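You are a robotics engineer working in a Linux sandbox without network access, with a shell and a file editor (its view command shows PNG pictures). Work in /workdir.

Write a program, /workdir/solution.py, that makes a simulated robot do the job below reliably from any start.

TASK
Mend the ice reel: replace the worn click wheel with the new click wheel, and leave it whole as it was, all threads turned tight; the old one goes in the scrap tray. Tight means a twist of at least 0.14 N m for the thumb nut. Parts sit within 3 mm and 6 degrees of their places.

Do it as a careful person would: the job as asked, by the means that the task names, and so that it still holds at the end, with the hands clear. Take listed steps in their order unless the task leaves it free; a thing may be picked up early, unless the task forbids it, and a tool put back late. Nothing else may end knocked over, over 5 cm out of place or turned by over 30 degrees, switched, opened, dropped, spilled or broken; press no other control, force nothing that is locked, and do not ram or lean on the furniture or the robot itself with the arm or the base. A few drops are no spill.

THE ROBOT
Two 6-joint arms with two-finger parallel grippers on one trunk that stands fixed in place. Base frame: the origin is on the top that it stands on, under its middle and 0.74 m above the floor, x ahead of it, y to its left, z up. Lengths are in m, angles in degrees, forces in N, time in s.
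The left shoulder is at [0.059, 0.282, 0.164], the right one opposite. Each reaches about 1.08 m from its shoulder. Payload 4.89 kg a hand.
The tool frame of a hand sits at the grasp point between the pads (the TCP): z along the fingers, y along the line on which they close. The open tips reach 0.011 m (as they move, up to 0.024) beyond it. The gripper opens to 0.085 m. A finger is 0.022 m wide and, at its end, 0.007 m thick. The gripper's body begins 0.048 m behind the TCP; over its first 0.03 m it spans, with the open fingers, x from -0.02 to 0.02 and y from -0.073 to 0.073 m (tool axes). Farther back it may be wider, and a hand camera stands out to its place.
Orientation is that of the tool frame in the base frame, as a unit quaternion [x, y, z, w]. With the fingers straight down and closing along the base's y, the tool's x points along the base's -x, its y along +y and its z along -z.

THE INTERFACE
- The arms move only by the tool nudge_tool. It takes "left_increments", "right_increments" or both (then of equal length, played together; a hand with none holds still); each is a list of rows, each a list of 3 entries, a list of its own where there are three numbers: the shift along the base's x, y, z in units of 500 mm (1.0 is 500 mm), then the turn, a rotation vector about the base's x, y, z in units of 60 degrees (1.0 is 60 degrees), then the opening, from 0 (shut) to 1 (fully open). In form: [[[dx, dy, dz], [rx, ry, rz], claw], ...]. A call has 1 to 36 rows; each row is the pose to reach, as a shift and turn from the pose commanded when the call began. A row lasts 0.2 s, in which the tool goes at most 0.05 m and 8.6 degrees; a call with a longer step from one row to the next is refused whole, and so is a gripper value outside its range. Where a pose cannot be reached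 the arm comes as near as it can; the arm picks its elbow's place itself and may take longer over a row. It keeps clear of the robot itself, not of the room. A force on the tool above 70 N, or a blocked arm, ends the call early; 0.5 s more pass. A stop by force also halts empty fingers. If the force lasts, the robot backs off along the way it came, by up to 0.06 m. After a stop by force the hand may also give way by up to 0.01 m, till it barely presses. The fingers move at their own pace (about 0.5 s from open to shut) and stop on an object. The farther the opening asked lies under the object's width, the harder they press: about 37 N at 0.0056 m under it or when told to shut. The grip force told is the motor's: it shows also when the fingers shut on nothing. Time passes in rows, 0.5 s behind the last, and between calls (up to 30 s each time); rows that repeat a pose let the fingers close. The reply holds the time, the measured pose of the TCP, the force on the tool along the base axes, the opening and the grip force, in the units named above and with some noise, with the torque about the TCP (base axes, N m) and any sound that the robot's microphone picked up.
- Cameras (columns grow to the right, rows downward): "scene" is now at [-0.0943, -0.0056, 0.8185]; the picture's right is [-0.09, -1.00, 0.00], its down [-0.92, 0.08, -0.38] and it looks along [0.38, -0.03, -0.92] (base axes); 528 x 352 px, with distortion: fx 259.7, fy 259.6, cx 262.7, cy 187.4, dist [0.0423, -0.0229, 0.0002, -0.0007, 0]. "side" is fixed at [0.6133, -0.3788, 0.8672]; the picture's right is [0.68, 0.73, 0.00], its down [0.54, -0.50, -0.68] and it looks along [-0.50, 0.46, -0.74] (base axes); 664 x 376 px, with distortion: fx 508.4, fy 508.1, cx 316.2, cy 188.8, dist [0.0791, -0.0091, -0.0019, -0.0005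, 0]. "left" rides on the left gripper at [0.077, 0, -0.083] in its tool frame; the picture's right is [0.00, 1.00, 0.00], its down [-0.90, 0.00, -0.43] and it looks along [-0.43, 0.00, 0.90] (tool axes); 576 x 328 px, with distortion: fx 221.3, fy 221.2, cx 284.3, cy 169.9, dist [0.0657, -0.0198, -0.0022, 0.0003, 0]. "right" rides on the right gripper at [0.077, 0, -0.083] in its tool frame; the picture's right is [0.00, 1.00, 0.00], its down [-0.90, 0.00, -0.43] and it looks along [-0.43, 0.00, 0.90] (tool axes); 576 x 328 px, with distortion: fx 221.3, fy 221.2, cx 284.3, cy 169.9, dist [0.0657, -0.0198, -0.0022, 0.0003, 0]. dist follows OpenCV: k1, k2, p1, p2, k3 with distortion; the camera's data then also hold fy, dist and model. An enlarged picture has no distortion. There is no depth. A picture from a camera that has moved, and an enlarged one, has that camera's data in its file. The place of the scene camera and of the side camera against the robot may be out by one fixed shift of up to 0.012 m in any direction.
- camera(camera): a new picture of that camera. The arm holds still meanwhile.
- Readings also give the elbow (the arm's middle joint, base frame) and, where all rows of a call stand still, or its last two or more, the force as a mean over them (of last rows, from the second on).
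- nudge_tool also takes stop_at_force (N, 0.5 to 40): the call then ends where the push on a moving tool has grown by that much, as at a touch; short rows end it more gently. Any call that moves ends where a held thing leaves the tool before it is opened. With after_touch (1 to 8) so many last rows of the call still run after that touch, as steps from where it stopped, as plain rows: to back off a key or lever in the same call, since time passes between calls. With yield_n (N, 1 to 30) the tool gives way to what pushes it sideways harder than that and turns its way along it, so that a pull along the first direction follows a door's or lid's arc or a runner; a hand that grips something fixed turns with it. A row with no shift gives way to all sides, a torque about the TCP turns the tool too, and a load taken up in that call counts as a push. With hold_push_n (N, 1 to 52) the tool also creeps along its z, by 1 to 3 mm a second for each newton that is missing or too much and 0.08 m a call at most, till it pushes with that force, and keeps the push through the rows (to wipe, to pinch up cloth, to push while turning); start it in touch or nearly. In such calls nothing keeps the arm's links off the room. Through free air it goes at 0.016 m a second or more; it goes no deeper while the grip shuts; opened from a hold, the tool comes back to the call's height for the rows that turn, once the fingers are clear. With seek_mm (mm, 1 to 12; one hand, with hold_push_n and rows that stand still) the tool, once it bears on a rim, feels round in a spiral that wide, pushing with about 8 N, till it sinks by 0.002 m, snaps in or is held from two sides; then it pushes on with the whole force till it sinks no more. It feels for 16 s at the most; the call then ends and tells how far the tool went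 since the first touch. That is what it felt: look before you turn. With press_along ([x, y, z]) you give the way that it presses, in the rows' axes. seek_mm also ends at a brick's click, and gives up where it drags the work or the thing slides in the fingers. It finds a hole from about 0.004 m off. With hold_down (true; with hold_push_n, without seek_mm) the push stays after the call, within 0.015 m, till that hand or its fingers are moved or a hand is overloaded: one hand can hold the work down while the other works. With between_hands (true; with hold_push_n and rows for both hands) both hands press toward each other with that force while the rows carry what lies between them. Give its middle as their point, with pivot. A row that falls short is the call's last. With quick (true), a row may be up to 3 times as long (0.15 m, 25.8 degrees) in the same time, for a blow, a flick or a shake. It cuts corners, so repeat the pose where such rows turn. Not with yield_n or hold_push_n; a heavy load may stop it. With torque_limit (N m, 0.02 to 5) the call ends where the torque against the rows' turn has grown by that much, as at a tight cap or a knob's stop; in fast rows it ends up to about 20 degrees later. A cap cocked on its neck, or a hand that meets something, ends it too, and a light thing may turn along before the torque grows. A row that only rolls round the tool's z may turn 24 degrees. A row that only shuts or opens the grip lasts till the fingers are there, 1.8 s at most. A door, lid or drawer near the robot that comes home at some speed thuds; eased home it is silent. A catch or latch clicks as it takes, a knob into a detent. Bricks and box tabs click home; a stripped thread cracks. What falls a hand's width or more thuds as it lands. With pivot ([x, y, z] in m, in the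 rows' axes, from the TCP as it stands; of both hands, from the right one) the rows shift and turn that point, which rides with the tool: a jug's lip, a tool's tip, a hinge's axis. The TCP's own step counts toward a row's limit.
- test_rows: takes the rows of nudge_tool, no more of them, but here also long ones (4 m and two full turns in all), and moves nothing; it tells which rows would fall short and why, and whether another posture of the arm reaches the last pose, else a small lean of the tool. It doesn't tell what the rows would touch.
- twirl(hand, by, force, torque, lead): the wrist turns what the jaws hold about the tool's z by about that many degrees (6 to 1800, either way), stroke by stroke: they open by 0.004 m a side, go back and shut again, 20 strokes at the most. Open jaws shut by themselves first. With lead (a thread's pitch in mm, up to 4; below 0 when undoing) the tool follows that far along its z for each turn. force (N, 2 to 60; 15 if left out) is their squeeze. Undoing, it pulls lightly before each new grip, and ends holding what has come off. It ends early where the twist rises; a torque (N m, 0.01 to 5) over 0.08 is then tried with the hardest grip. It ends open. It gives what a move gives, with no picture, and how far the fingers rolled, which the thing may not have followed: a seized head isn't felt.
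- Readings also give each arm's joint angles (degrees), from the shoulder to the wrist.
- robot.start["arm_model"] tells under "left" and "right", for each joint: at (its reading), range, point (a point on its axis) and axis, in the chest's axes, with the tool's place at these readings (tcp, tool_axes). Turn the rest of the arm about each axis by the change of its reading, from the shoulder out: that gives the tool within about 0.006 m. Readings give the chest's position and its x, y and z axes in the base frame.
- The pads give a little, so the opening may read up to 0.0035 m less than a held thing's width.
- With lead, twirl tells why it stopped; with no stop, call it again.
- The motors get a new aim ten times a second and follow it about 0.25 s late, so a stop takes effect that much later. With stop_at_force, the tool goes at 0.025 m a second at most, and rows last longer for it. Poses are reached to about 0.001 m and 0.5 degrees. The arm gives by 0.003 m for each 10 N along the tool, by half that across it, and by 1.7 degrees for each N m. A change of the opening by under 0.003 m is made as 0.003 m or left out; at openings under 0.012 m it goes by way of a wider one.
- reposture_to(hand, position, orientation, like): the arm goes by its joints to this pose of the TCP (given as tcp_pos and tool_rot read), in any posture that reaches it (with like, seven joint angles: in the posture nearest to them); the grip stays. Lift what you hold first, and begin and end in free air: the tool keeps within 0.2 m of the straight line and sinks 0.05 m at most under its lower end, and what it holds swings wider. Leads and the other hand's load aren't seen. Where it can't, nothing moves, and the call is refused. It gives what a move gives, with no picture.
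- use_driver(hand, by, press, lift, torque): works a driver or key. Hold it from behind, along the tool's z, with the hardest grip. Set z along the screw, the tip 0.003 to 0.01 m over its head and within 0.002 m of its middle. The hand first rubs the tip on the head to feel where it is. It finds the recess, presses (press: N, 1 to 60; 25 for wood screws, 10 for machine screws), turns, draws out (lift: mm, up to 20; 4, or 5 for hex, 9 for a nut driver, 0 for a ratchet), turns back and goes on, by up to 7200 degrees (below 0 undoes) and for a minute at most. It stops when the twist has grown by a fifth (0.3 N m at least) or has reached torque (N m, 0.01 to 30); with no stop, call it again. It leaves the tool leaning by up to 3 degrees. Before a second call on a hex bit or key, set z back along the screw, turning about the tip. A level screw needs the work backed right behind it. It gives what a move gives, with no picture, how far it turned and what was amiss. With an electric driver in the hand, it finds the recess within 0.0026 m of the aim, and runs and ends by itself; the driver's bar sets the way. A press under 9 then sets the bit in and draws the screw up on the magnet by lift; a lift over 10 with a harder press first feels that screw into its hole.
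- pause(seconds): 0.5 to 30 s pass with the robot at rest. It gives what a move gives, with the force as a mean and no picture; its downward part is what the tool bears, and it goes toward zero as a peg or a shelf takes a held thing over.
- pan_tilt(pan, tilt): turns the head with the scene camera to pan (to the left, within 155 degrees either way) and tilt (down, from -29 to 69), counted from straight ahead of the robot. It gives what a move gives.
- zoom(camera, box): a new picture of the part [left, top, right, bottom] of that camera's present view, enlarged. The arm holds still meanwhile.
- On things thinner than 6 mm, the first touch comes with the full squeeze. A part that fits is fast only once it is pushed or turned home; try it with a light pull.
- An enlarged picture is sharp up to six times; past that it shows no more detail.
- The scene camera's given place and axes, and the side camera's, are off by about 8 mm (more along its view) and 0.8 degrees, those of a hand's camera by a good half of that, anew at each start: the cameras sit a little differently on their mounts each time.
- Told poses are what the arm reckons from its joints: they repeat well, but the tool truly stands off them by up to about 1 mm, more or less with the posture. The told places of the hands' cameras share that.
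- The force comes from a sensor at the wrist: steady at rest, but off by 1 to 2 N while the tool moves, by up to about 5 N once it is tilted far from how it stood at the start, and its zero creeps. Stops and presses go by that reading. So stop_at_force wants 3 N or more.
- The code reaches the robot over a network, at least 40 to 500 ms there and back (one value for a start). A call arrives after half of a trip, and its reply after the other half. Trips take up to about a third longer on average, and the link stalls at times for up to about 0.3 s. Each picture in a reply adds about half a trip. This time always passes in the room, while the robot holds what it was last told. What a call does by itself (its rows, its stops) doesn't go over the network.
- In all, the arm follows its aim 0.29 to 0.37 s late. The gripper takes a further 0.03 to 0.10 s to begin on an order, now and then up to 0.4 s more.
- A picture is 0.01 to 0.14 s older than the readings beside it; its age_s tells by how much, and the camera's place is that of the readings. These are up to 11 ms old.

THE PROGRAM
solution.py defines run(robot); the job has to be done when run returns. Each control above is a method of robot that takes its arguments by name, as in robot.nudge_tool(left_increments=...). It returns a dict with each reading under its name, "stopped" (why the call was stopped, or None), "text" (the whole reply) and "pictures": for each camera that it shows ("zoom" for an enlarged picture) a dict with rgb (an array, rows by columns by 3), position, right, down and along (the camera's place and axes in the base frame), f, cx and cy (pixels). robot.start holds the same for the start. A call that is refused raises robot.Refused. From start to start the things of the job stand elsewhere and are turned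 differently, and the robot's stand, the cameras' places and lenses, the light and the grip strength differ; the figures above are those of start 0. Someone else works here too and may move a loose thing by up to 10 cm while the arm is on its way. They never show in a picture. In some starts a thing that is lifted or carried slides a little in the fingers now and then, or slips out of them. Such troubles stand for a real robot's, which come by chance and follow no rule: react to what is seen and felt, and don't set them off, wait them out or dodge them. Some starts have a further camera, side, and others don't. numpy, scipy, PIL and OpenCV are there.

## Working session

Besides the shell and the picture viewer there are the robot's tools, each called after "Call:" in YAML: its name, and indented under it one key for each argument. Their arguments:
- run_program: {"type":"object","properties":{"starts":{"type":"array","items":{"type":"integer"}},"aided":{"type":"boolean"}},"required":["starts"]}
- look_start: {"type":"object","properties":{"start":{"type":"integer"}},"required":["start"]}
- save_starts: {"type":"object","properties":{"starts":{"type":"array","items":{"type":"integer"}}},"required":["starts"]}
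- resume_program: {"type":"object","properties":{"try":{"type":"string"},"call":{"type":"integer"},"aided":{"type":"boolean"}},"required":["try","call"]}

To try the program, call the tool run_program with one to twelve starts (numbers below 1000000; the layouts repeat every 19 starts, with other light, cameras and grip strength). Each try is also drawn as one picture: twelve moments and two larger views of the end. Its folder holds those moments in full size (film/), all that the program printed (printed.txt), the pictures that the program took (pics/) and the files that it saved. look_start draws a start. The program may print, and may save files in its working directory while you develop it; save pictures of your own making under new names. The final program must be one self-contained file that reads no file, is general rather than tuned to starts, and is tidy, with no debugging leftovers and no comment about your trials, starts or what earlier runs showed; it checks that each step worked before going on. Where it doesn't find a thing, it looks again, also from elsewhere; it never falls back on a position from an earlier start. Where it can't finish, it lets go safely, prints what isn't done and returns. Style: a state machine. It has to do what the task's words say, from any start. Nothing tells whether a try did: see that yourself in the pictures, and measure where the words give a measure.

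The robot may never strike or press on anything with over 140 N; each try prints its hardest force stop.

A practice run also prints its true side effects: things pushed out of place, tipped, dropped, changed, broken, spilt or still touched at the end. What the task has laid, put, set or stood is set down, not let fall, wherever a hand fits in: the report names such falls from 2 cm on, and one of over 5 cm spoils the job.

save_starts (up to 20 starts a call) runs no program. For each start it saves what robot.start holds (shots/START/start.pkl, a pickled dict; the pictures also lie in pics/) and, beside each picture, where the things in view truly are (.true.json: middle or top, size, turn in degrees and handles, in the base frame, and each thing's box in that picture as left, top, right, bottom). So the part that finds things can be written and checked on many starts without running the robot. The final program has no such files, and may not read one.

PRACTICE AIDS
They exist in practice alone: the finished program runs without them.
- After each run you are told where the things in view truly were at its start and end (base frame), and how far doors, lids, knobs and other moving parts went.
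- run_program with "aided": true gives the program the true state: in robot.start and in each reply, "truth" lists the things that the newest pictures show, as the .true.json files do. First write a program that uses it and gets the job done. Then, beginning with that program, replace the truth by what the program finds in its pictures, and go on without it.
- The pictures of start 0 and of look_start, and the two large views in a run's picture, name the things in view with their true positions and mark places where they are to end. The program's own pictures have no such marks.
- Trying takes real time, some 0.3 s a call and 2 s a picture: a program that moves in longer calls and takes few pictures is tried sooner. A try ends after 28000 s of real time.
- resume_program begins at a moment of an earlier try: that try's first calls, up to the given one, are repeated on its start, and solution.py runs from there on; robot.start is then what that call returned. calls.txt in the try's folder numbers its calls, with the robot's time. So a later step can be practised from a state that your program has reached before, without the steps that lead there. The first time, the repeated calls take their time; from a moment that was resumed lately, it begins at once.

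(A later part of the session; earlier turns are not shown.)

View /tmp/a.png

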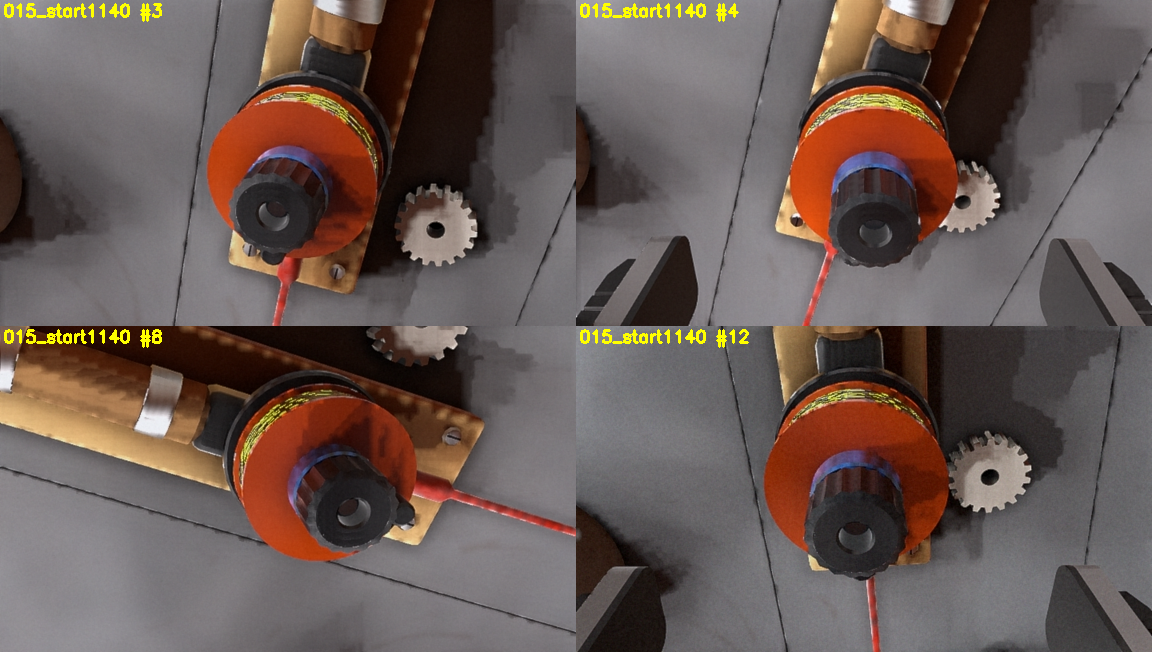

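```bash
cd /workdir && wc -l src/*.py && cat src/e_job.py
```

```text
  190 src/a_model.py
  380 src/b_vision.py
  304 src/c_arm.py
  159 src/d_job.py
  666 src/e_job.py
 1699 total


# ------------------------------------------------------------------------------------------------
# The job
# ------------------------------------------------------------------------------------------------

LOOKOUTS = ((0.30, -0.12, 0), (0.28, -0.12, 180), (0.34, -0.33, 0), (0.28, 0.14, 180),
            (0.30, 0.14, 0), (0.33, -0.33, 180), (0.24, -0.15, 90), (0.26, 0.05, -90))  # x, y, yaw
ROUND_THE_SPOOL = ((-135, 0.06, 0.21), (-135, 0, 0.135), (-45, 0, 0.135), (45, 0, 0.135),
                   (135, 0, 0.135), (135, -0.06, 0.21), (45, 0, 0.25))     # turn, aside, height
LEANS = (0, 10, -10, 18, -18, 26, -26)
GOOD_MATCH = 0.25
MOST_TILT = 3.5             # of a part that goes on the spindle
MOST_SPIN = 4.0             # of the spool, against how it was found
BETTER_MATCH = 0.04         # by which a picture tells that a part has slid in the fingers
SEAT_SLACK = 0.0045         # of a part's height on the spindle, as a picture tells it
NUT_SEAT_SLACK = 0.0025
AIM_TWIST = 0.21            # N m
TWIST_DOUBT = 0.03          # N m
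TRIES = 20                  # for each step


class State(enum.Enum):
    NEXT_STEP = enum.auto()
    SURVEY = enum.auto()
    CALIBRATE = enum.auto()
    LOCATE = enum.auto()
    UNSCREW = enum.auto()
    GRASP = enum.auto()
    DRAG = enum.auto()
    LIFT = enum.auto()
    SET_ASIDE = enum.auto()
    SCRAP = enum.auto()
    FIT = enum.auto()
    TURN_SPOOL = enum.auto()
    START_THREAD = enum.auto()
    TIGHTEN = enum.auto()
    INSPECT = enum.auto()
    RECOVER = enum.auto()
    GIVE_UP = enum.auto()
    DONE = enum.auto()


class Job:
    """The state machine. Each state is the method of its name, which gives the next state."""

    def __init__(self, robot):
        self.robot = robot
        readings = dict(robot.start)
        self.arms = [Arm(robot, readings, side) for side in ("right", "left")]
        self.arm = None                     # the one at work
        self.parts = self.nut, self.collar, self.spool, self.worn, self.new = make_parts()
        self.room = Room(self.parts)
        self.planner = Planner(self.arms, self.room)
        self.steps = [(self.nut, Place.TABLE), (self.collar, Place.TABLE),
                      (self.spool, Place.TABLE), (self.worn, Place.TRAY),
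                      (self.new, Place.SPINDLE), (self.spool, Place.SPINDLE),
                      (self.collar, Place.SPINDLE), (self.nut, Place.SPINDLE)]
        self.part, self.goal = self.steps[0]
        self.held = None                    # the held part's foot, in the tool frame
        self.grip_yaw = 0.0                 # the hand's yaw when it took that part
        self.twist = np.inf                 # what the nut was last tightened with
        self.tries = 0

    def run(self):
        state = State.NEXT_STEP
        while state is not State.DONE:
            try:
                state = getattr(self, state.name.lower())()
            except (Trouble, self.robot.Refused) as trouble:
                print(f"{state.name.lower()}: {trouble}")
                self.tries += 1
                if state is State.GIVE_UP:
                    return
                state = State.RECOVER if self.tries < TRIES + 4 else State.GIVE_UP

    # Getting about

    def travel(self, pose):
        waypoints = self.planner.route(self.arm, pose)
        if waypoints is None:
            raise Trouble("there is no clear way")
        self.arm.move(*waypoints)

    def approach(self, ranking, above):
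        """Goes so far above the best ranked pose that the arm really reaches, and gives it."""
        for _, pose in ranking[:30]:
            waypoints = self.planner.route(self.arm, at_height(pose, pose[2] + above), [pose])
            if waypoints is not None:
                self.arm.move(*waypoints)
                return pose
        raise Trouble("the place is out of reach")

    def employ(self, arm):
        """Makes this the arm at work, and swings the other one out of the way."""
        if arm is not self.arm:
            self.arm = None
            for other in self.arms:
                if other is not arm:
                    other.swing(-PARKED_AZIMUTH, PARKED_REACH, HIGH)
            arm.swing(30.0, PARKED_REACH, HIGH)
            self.arm = arm

    def on_axis(self, z):
        return np.array([*self.arm.axis[:2], z])

    def grips(self, arm):
        """The ranking of grips on the part at hand, where it is now."""
        part = self.part
        if part.place is Place.SPINDLE:
            return self.planner.grips(arm, part, np.array([*arm.axis[:2], part.foot[2]]))
        return self.planner.grips(arm, part, part.foot, LEANS)

    def seat_yaws(self, first_yaw=0.0):
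        """The yaws at which the hand has room with the part at hand on its seat."""
        seat = self.on_axis(self.part.seat)
        ranking = self.planner.grips(self.arm, self.part, seat, first_yaw=first_yaw)
        return np.array([pose[3] for _, pose in ranking])

    def best_arm(self):
        """The arm best placed for this step, or None. The one at work is favoured at first."""
        merits = {}
        for arm in self.arms:
            rankings = [self.grips(arm)]
            if rankings[0]:
                if self.goal is Place.TRAY:
                    rankings.append(self.planner.tray_poses(arm, self.part, usual_hold(self.part)))
                favour = (arm is self.arm) * (0.012 if self.tries < 8 else -0.03)
                merits[arm] = favour + min(r[0][0] if r else -0.1 for r in rankings)
        return max(merits, key=merits.get, default=None)

    # Finding

    def look_round(self):
        """The whole view, without the held part and the pictures on the leaflet."""
        view = self.arm.look()
        if self.room.leaflet is not None:
            view.hide(placed(leaflet_face([-1.03, 1.03], [-0.02, 1.02]), self.room.leaflet)[0])
        if self.held is not None:
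            load = drum(self.held, self.part.radius + 0.002, -self.part.height)
            view.hide(self.arm.from_tool(load))
        return view

    def lookouts(self, near=None):
        """Goes to one high place after the other, beginning over the place given."""
        places = [(x, y, z, yaw) for z in (HIGH, 0.24) for x, y, yaw in LOOKOUTS]
        if near is not None:
            yaws = self.arm.azimuth(near) + np.array([0, 120, -120])
            places[:0] = [(*near[:2], 0.26, yaw) for yaw in yaws]
        for *point, yaw in places:
            waypoints = self.planner.route(self.arm, self.arm.posed(np.array(point), yaw))
            if waypoints is not None:
                self.arm.move(*waypoints)
                yield

    def close_up(self, part, foot, within):
        return self.arm.look(foot + part.height * UP, part.radius + within + 0.006)

    def sight(self, part, near, within):
        """Looks closely for a loose part so far round a place, and notes where it lies."""
        near = at_height(near, TRAY_FLOOR if self.room.in_tray(near) else 0.0)
        view = self.close_up(part, near, within)
        poses = area(near[0] + spread(within, 2), near[1] + spread(within, 2), 0.0015)
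        fits = [fit_part(view, part, foot, level(0.006))
                for foot in [near, *spot_discs(view, part, near[2], poses, 2)]]
        fits = [fit for fit in fits if fit.match > GOOD_MATCH and has_tone(view, part, fit.foot)]
        if not fits:
            return False
        fit = max(fits, key=lambda fit: fit.match)
        part.foot, part.place = fit.foot, Place.TRAY if self.room.in_tray(fit.foot) else Place.TABLE
        if part is self.spool:
            self.note_knob(view, fit.foot)
        return True

    def note_knob(self, view, foot):
        knob = knob_heading(view, foot)
        if knob is not None:
            self.spool.spin = knob

    def scan(self, part, view):
        """Looks for a loose part in a whole view."""
        spots = area(TABLE_X, TABLE_Y, 0.003)
        spots = spots[self.room.distance(spots + 0.02 * UP, part, under_blank=True) > 0]
        return any(self.sight(part, foot, 0.006) for foot in spot_discs(view, part, 0.0, spots, 5))

    def on_spindle(self, part):
        """Looks, from straight above, whether a part is on the spindle, and notes how high."""
        low, high = part.seat - 0.002, SPINDLE_TOP + 0.002
        middle = self.on_axis((low + high) / 2)
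        view = self.close_up(part, middle, (high - low) / 3 + 0.004)
        fit = fit_part(view, part, middle, slides((high - low) / 2 * UP) + level(0.0004))
        if fit.match < GOOD_MATCH or not has_tone(view, part, fit.foot):
            return False
        seated = fit.foot[2] - part.seat < (NUT_SEAT_SLACK if part is self.nut else SEAT_SLACK)
        part.foot, part.place = self.on_axis(part.seat if seated else fit.foot[2]), Place.SPINDLE
        if part is self.spool:
            self.note_knob(view, fit.foot)
        return True

    def holding(self):
        return self.held is not None and self.arm.width > 2 * self.part.radius - 0.006

    def check_hold(self):
        """Measures how the part sits in the fingers. Gives that fit, or None if it is not level."""
        arm, part = self.arm, self.part
        if not self.holding():
            raise Trouble(f"the {part.name} is not in the fingers")
        foot = arm.from_tool(self.held)
        view = self.close_up(part, foot, 0.01)
        x, y, z = arm.rotation.as_matrix().T
        kept = fit_part(view, part, foot, slides(0.001 * x, 0.0005 * y, 0.001 * z) + turns(2 * y))
        slid = fit_part(view, part, foot, slides(0.01 * x, 0.0005 * y, 0.013 * z) + turns(20 * y))
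        fit = slid if slid.match > kept.match + BETTER_MATCH else kept
        if fit.match < GOOD_MATCH or fit.tilt > MOST_TILT:
            return None
        if fit is slid:
            self.held = arm.to_tool(fit.foot)
        return fit

    # Handling

    def let_go(self):
        """Opens the fingers round the held part, and rises to where it can be seen."""
        arm, part = self.arm, self.part
        part.foot, part.place, self.held = arm.from_tool(self.held), Place.UNKNOWN, None
        part.spin += arm.pose[3] - self.grip_yaw
        arm.set_opening(opening_for(part))
        arm.rise(arm.pose[2] + HOVER)

    def put_down(self, pose, floor):
        """Lowers the held part until it stands, lets go, and looks whether it lies there."""
        arm, part = self.arm, self.part
        if not arm.land(pose[2], 0.015, 0.025) or not self.holding():
            raise Trouble(f"the {part.name} was not felt to stand")
        early = arm.tcp[2] - pose[2]
        if early > 0.03 or (early > 0.007 and self.check_hold()
                            and arm.from_tool(self.held)[2] > floor + 0.007):
            self.room.bumps.append(arm.tcp)
            raise Trouble(f"something is in the way of the {part.name}")
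        self.let_go()
        if not self.sight(part, part.foot, 0.02):
            raise Trouble(f"the {part.name} is not where it was put")
        self.room.bumps.clear()

    def over_spindle(self, yaw):
        """Brings the held part just over the spindle, and measures how it is held."""
        self.travel(holding_at(self.arm, self.held, self.on_axis(SPINDLE_TOP + 0.018), yaw))
        return self.check_hold()

    def enter(self, yaw):
        """Lowers the held part's bore onto the end of the spindle; tells whether it slid on."""
        arm = self.arm
        pose = holding_at(arm, self.held, self.on_axis(SPINDLE_TOP), yaw)
        arm.move(at_height(pose, pose[2] + 0.005), speed=0.05)
        arm.settle()
        return not arm.feel(pose[2] - 0.01, 0.005, force=6.0 if self.part is self.nut else 10.0)

    def round_nut(self, turn=0.0):
        """The pose in which the fingers stand round the nut on the spindle."""
        foot = self.on_axis(self.nut.foot[2])
        return holding_at(self.arm, usual_hold(self.nut), foot, self.arm.azimuth(foot) + turn)

    def reach_for_nut(self):
        """Looks how high the nut is on the spindle, and lowers the open fingers round it."""
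        arm, nut = self.arm, self.nut
        arm.set_opening(opening_for(nut))
        self.travel(at_height(self.round_nut(), TRAVEL + 0.01))
        if not self.on_spindle(nut):
            nut.place = Place.UNKNOWN
            raise Trouble("the thumb nut does not show on the spindle")
        if arm.feel(self.round_nut()[2], 0.025):
            raise Trouble("the fingers met something on their way to the thumb nut")

    def twirl_nut(self, by, **limits):
        """Turns the nut by strokes, and keeps track of its height."""
        nut, way = self.nut, np.sign(by)
        self.arm.move(self.round_nut())
        reply = self.arm.twirl(by=by, lead=float(way * THREAD_PITCH_MM), force=25, **limits)
        descent = way * abs(reply["fingers rolled"]) / 360 * THREAD_PITCH_MM / 1000
        nut.foot[2] = np.clip(nut.foot[2] - descent, nut.seat, THREAD_START)
        return reply["stopped"]

    def is_done(self, part, goal):
        if part.place is not goal or (part.fell and goal is not Place.TABLE and self.tries < 6):
            return False
        if goal is Place.SPINDLE and part is self.nut:
            return self.twist >= TIGHT + TWIST_DOUBT
        return goal is not Place.SPINDLE or part.foot[2] == part.seat

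    # States

    def next_step(self):
        """Ticks off what is done, and chooses how to go on."""
        while self.steps and self.is_done(*self.steps[0]):
            self.steps.pop(0)
            self.tries = 0
        self.tries += 1
        if self.tries > TRIES:
            return State.GIVE_UP
        if self.arm is None:
            self.employ(self.arms[0])
        if self.room.rod is not None and any(arm.axis is None for arm in self.arms):
            return State.CALIBRATE
        if self.room.rod is None or self.room.tray is None or self.new.foot is None:
            return State.SURVEY
        if not self.steps:
            return State.INSPECT
        self.part, self.goal = self.steps[0]
        if self.part.place is Place.UNKNOWN:
            return State.LOCATE
        if self.part is self.nut and self.part.place is Place.SPINDLE:
            return State.TIGHTEN if self.goal is Place.SPINDLE else State.UNSCREW
        return State.GRASP

    def survey(self):
        """Finds the leaflet and the rod; with a calibrated camera, the tray and new wheel too."""
        room, calibrated = self.room, self.arm.axis is not None
        leaflet = rod = None
        for _ in self.lookouts():
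            if leaflet is None:
                leaflet = find_leaflet(self.arm.look())
                room.leaflet = room.leaflet if leaflet is None else leaflet
            view = self.look_round()
            rod = find_rod(view) if rod is None else rod
            if calibrated and room.tray is None:
                room.tray = find_tray(view)
            if calibrated and self.new.foot is None:
< truncated lines 335-341 >
...ight(rod, part.seat), Place.SPINDLE
                return State.NEXT_STEP
            if room.tray is not None and self.new.foot is not None:
                room.rod[2] = rod[2]
                return State.NEXT_STEP
        self.tries += TRIES // 3
        raise Trouble("not all of the reel, its leaflet, the new wheel and the tray were found")

    def calibrate(self):
        """Sights the spool from all sides, for a camera's mount, the spindle and the knob."""
        self.employ(next(arm for arm in self.arms if arm.axis is None))
        arm, spool = self.arm, self.spool
        sightings = []
        for turn, aside, z in ROUND_THE_SPOOL:
            yaw = arm.azimuth(spool.foot) + turn
            pose = arm.posed(at_height(spool.foot + aside * heading(yaw + 90), z), yaw)
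            if self.planner.clearance(arm, pose, FULL_OPENING) <= 0:
                continue
            if sightings:
                arm.move(pose)
            else:
                self.travel(pose)
            view = self.close_up(spool, spool.foot, 0.022)
            right, down, along = view.axes
            freedoms = slides(0.024 * right, 0.024 * down, 0.03 * along)
            fit = fit_part(view, spool, spool.foot, freedoms)
            if fit.match > GOOD_MATCH:
                sightings.append((view.picture, view.axes @ (fit.foot - view.position)))
        if len(sightings) < 5:
            raise Trouble("the spool was not seen from enough sides")
        mount, axis, misfit = solve_mount(sightings, spool.foot)
        if misfit > 0.0004:
            raise Trouble("the sightings of the spool do not agree")
        knobs = [knob_heading(View(picture, mount), axis) for picture, _ in sightings]
        knobs = np.array([knob for knob in knobs if knob is not None])
        if not len(knobs):
            raise Trouble("the crank knob was not seen")
        spool.spin = spool.home_spin = min(knobs, key=lambda knob: abs(wrap(knobs - knob)).sum())
        arm.mount, arm.axis = mount, axis
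        self.room.rod[:2] = axis[:2]
        for part in (self.nut, self.collar, spool, self.worn):
            part.foot[:2] = axis[:2]
        return State.NEXT_STEP

    def locate(self):
        """Looks for a part whose place is not known: on the spindle, then all over the table."""
        arm, part = self.arm, self.part
        arm.set_opening(FULL_OPENING)
        self.travel(arm.posed(self.on_axis(TRAVEL + 0.01), arm.azimuth(arm.axis) + 40 * self.tries))
        if self.on_spindle(part):
            return State.NEXT_STEP
        for _ in self.lookouts(part.foot):
            if self.scan(part, self.look_round()):
                return State.NEXT_STEP
        self.tries += TRIES // 3
        raise Trouble(f"the {part.name} was not found")

    def unscrew(self):
        """Twirls the thumb nut off its thread."""
        self.reach_for_nut()
        self.twist = 0.0
        for _ in range(8):
            self.twirl_nut(-600)
            if self.arm.opening == 0:
                self.held, self.nut.place, self.nut.fell = usual_hold(self.nut), Place.HAND, False
                return State.LIFT
        raise Trouble("the thumb nut does not come off")

    def grasp(self):
        """Sights the part from just above, and takes it by its rim."""
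        arm, part = self.best_arm(), self.part
        if arm is None:
            return State.DRAG
        self.employ(arm)
        ranking = self.grips(arm)
        if part in (self.spool, self.collar) and self.goal is Place.SPINDLE:
            yaws = self.seat_yaws() + part.spin - part.home_spin
            ranking.sort(key=lambda entry: not any(abs(wrap(yaws - entry[1][3])) < 8))
        arm.set_opening(opening_for(part))
        pose = self.approach(ranking, HOVER)

        mounted = part.place is Place.SPINDLE
        before = self.on_axis(part.foot[2]) if mounted else part.foot
        if not (self.on_spindle(part) if mounted else self.sight(part, before, 0.025)):
            part.place = Place.UNKNOWN
            return State.NEXT_STEP
        if np.linalg.norm(part.foot - before) > 0.006:
            return State.NEXT_STEP
        pose[:3] += part.foot - before

        arm.move(at_height(pose, pose[2] + part.height + KNOB.height), speed=0.1)
        part.place = Place.UNKNOWN
        if arm.feel(pose[2], 0.02) and arm.tcp[2] > pose[2] + 0.002:
            raise Trouble(f"the fingers met something on their way to the {part.name}")
        held = arm.to_tool(part.foot) * [1, 0, 1]
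        if abs(arm.set_opening(0.0) - 2 * part.radius) > 0.004:
            raise Trouble(f"the fingers did not shut on the {part.name}")
        self.held, self.grip_yaw, part.place, part.fell = held, pose[3], Place.HAND, False
        return State.LIFT

    def drag(self):
        """Where there is no room for a grip, presses on the part and draws it into the open."""
        part = self.part
        for arm in sorted(self.arms, key=lambda arm: arm is not self.arm):
            plan = None if part.place is Place.SPINDLE else self.planner.drag(arm, part)
            if plan is not None:
                break
        else:
            part.place = Place.UNKNOWN
            self.tries += TRIES // 4
            raise Trouble(f"the fingers can't get at the {part.name}")
        pose, shift = plan
        self.employ(arm)
        arm.set_opening(0.0)
        self.approach([(0.0, pose)], 0.03)
        part.place = Place.UNKNOWN
        if arm.feel(pose[2] - 0.005, 0.01) and arm.tcp[2] < pose[2] + 0.004:
            arm.play(arm.steps([shifted(arm.pose, shift)], 0.004, 8.0), hold_push_n=6)
            part.foot = part.foot + shift
        arm.take_stock()
        arm.rise(TRAVEL)
        return State.NEXT_STEP

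    def lift(self):
        """Draws the held part off the spindle or lifts it from the table."""
        arm, part = self.arm, self.part
        if np.linalg.norm((part.foot - arm.axis)[:2]) < 0.005:
            if arm.feel(SPINDLE_TOP + 0.004 + self.held[2], 0.02, force=30.0):
                raise Trouble(f"the {part.name} does not come off the spindle")
        else:
            shift = self.planner.way_out(arm, arm.pose, part, part.foot)
            if shift is not None and shift.any():
                arm.rise(arm.pose[2] + 0.002)
                arm.move(shifted(arm.pose, shift), speed=0.03)
            low = arm.pose[2]
            if arm.feel(low + 0.04, 0.025, force=8.0) and self.holding():
                arm.feel(low - 0.005, 0.01)
                self.let_go()
                raise Trouble(f"the {part.name} is caught under something")
        if not self.holding():
            raise Trouble(f"the {part.name} did not come along")
        if self.goal is Place.TRAY:
            return State.SCRAP
        if self.goal is Place.TABLE or abs(arm.pose[4]) > 5:
            return State.SET_ASIDE
        return State.START_THREAD if part is self.nut else State.FIT

    def set_aside(self):
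        """Stands the held part on a free spot of the table."""
        lean = min(LEANS, key=lambda lean: abs(lean - self.arm.pose[4]))
        ranking = self.planner.free_poses(self.arm, self.part, self.held, lean)
        self.put_down(self.approach(ranking, 0.04), 0.0)
        return State.NEXT_STEP

    def scrap(self):
        """Lays the worn wheel in the tray, after a look at where the tray stands now."""
        room = self.room
        for _ in range(4):
            pose = self.approach(self.planner.tray_poses(self.arm, self.part, self.held), 0.13)
            tray = find_tray(self.look_round())
            if tray is None:
                room.tray = None
                raise Trouble("the tray is not where it was")
            change, room.tray = tray - room.tray, tray
            if np.linalg.norm(change[:2]) < 0.005 and abs(wrap(change[2], 180)) < 6:
                self.arm.move(at_height(pose, pose[2] + 0.045))
                self.put_down(pose, TRAY_FLOOR)
                return State.NEXT_STEP
        raise Trouble("the tray was not seen twice in one place")

    def fit(self):
        """Slides the held part down the spindle to its seat, turned as it was."""
        arm, part, room = self.arm, self.part, self.room
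        wanted = room.rod[2] if part.toothed else self.grip_yaw + part.home_spin - part.spin
        yaws = self.seat_yaws(wanted)
        if not len(yaws):
            raise Trouble("the hand has no room at the spindle")
        period = 180 if part.toothed else 360
        yaw = min(yaws, key=lambda yaw: round(abs(wrap(yaw - wanted, period))))
        fit = self.over_spindle(yaw)
        if fit is None:
            return State.SET_ASIDE
        if part.toothed:
            yaw += wrap(room.rod[2] + GAP_AT_PAWL - fit.spin, TOOTH_PITCH)

        if not self.enter(yaw):
            arm.wriggle(8, 4)
        seat = part.seat + self.held[2]
        for _ in range(3):
            arm.land(seat, 0.005, 0.015)
            if arm.tcp[2] < seat + 0.004:
                break
            arm.wriggle(10, 2)
        else:
            raise Trouble(f"the {part.name} sticks on the spindle")
        self.let_go()
        arm.rise(TRAVEL)
        if not self.on_spindle(part):
            raise Trouble(f"the {part.name} does not show on the spindle")
        return State.TURN_SPOOL if part is self.collar else State.NEXT_STEP

    def turn_spool(self):
        """Looks at the crank knob, and turns the spool until that stands as it was found."""
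        arm, spool, planner = self.arm, self.spool, self.planner
        foot, opening = self.on_axis(spool.seat), opening_for(spool)
        for _ in range(6):
            self.note_knob(self.close_up(spool, foot, 0.012), foot)
            miss = wrap(spool.home_spin - spool.spin)
            if abs(miss) < MOST_SPIN:
                break
            turn = np.array([0, 0, 0, np.clip(miss, -50, 50), 0])
            ranking = [(merit, pose) for merit, pose in planner.grips(arm, spool, foot)
                       if all(planner.clearance(arm, pose + share * turn, opening, spool) > 0
                              for share in (0.3, 0.7, 1.0))]
            arm.set_opening(opening)
            pose = self.approach(ranking, HOVER)
            if arm.feel(pose[2], 0.025):
                raise Trouble("the fingers met something on their way to the spool")
            arm.set_opening(0.0)
            arm.play(arm.steps([pose + turn], 0.01, 3.0), torque_limit=0.2)
            spool.spin += arm.pose[3] - pose[3]
            arm.set_opening(opening)
            arm.rise(TRAVEL)
        return State.NEXT_STEP

    def start_thread(self):
        """Sets the nut on the spindle, gives it half a turn, and tries it with a light pull."""
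        arm, nut = self.arm, self.nut
        yaw = arm.azimuth(arm.axis) + 90
        for attempt in range(3):
            if self.over_spindle(yaw) is None:
                return State.SET_ASIDE
            self.enter(yaw)
            if attempt:
                arm.wriggle(6, 3)
            foot = arm.from_tool(self.held)
            arm.play([holding_at(arm, self.held, foot, yaw - turn) for turn in range(8, 181, 8)],
                     hold_push_n=5, torque_limit=0.12)
            arm.take_stock()
            if arm.feel(arm.pose[2] + 0.005, 0.004):
                break
        else:
            raise Trouble("the thumb nut does not take its thread")
        self.let_go()
        nut.foot, nut.place = self.on_axis(THREAD_START), Place.SPINDLE
        return State.TIGHTEN

    def tighten(self):
        """Runs the nut down, then turns it on in small steps while measuring the twist."""
        arm, nut = self.arm, self.nut
        self.reach_for_nut()
        if not any(self.twirl_nut(720, torque=0.18) for _ in range(5)):
            return State.UNSCREW
        arm.move(self.round_nut(40))
        arm.settle()
        arm.play([arm.pose] * 6)
        slack = arm.read("torque")[2]
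        arm.set_opening(0.0)
        twist = most = 0.0
        for _ in range(45):
            turn = 0.4 + 0.6 * (1 - max(twist, 0) / AIM_TWIST)
            arm.play([arm.pose - [0, 0, 0, turn, 0]] * 5)
            twist = arm.read("torque")[2] - slack
            most = max(most, twist)
            if most >= AIM_TWIST:
                break
        arm.set_opening(opening_for(nut))
        arm.rise(TRAVEL + 0.01)
        if not self.on_spindle(nut):
            raise Trouble("the thumb nut does not show on the spindle")
        if nut.foot[2] != nut.seat and most >= TIGHT:
            print("The thumb nut binds before its seat, and comes off again.")
            return State.UNSCREW
        self.twist = most
        return State.NEXT_STEP

    def inspect(self):
        """Looks whether the worn wheel still lies in the tray, and takes the hand away."""
        room, worn = self.room, self.worn
        self.arm.set_opening(FULL_OPENING)
        for _ in self.lookouts(room.tray):
            view = self.look_round()
            tray = find_tray(view)
            if tray is not None:
                room.tray = tray
                if self.sight(worn, worn.foot, 0.02) or self.scan(worn, view):
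                    break
        else:
            worn.place = Place.UNKNOWN
        if worn.place is not Place.TRAY:
            self.steps.append((worn, Place.TRAY))
            return State.NEXT_STEP
        self.arm.swing(10.0, PARKED_REACH, HIGH)
        print(f"The reel is mended, and its thumb nut is tight with {self.twist:.2f} N m.")
        return State.DONE

    def recover(self):
        """After trouble: gets clear, and sets aside what the hand still holds."""
        arm = self.arm
        if arm is None:
            return State.NEXT_STEP
        arm.take_stock()
        if self.holding():
            arm.feel(max(arm.pose[2], TRAVEL), 0.02, force=25.0)
            if self.holding() and arm.from_tool(self.held)[2] > SPINDLE_TOP:
                return State.SET_ASIDE
        if self.held is not None:
            self.part.fell = not self.holding()
            self.let_go()
        elif arm.opening == 0:
            arm.set_opening(max(arm.width + 0.011, opening_for(self.part)))
        arm.rise(TRAVEL, speed=0.05)
        return State.NEXT_STEP

    def give_up(self):
        """Tells what is not done, sets down what the hand holds, and takes the hand away."""
        wording = {Place.TABLE: "set the {} aside", Place.TRAY: "put the {} in the scrap tray",
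                   Place.SPINDLE: "fit the {} to the reel"}
        undone = [wording[goal].format(part.name) for part, goal in self.steps]
        if self.twist < TIGHT + TWIST_DOUBT:
            undone.append("tighten the thumb nut")
        print(f"Not done: {'; '.join(undone) or 'the last look at the work'}.")
        if self.arm is not None:
            self.arm.take_stock()
            if self.holding():
                self.arm.feel(0.015, 0.025)
                self.let_go()
            self.arm.rise(0.25)
        return State.DONE


def run(robot):
    Job(robot).run()
```

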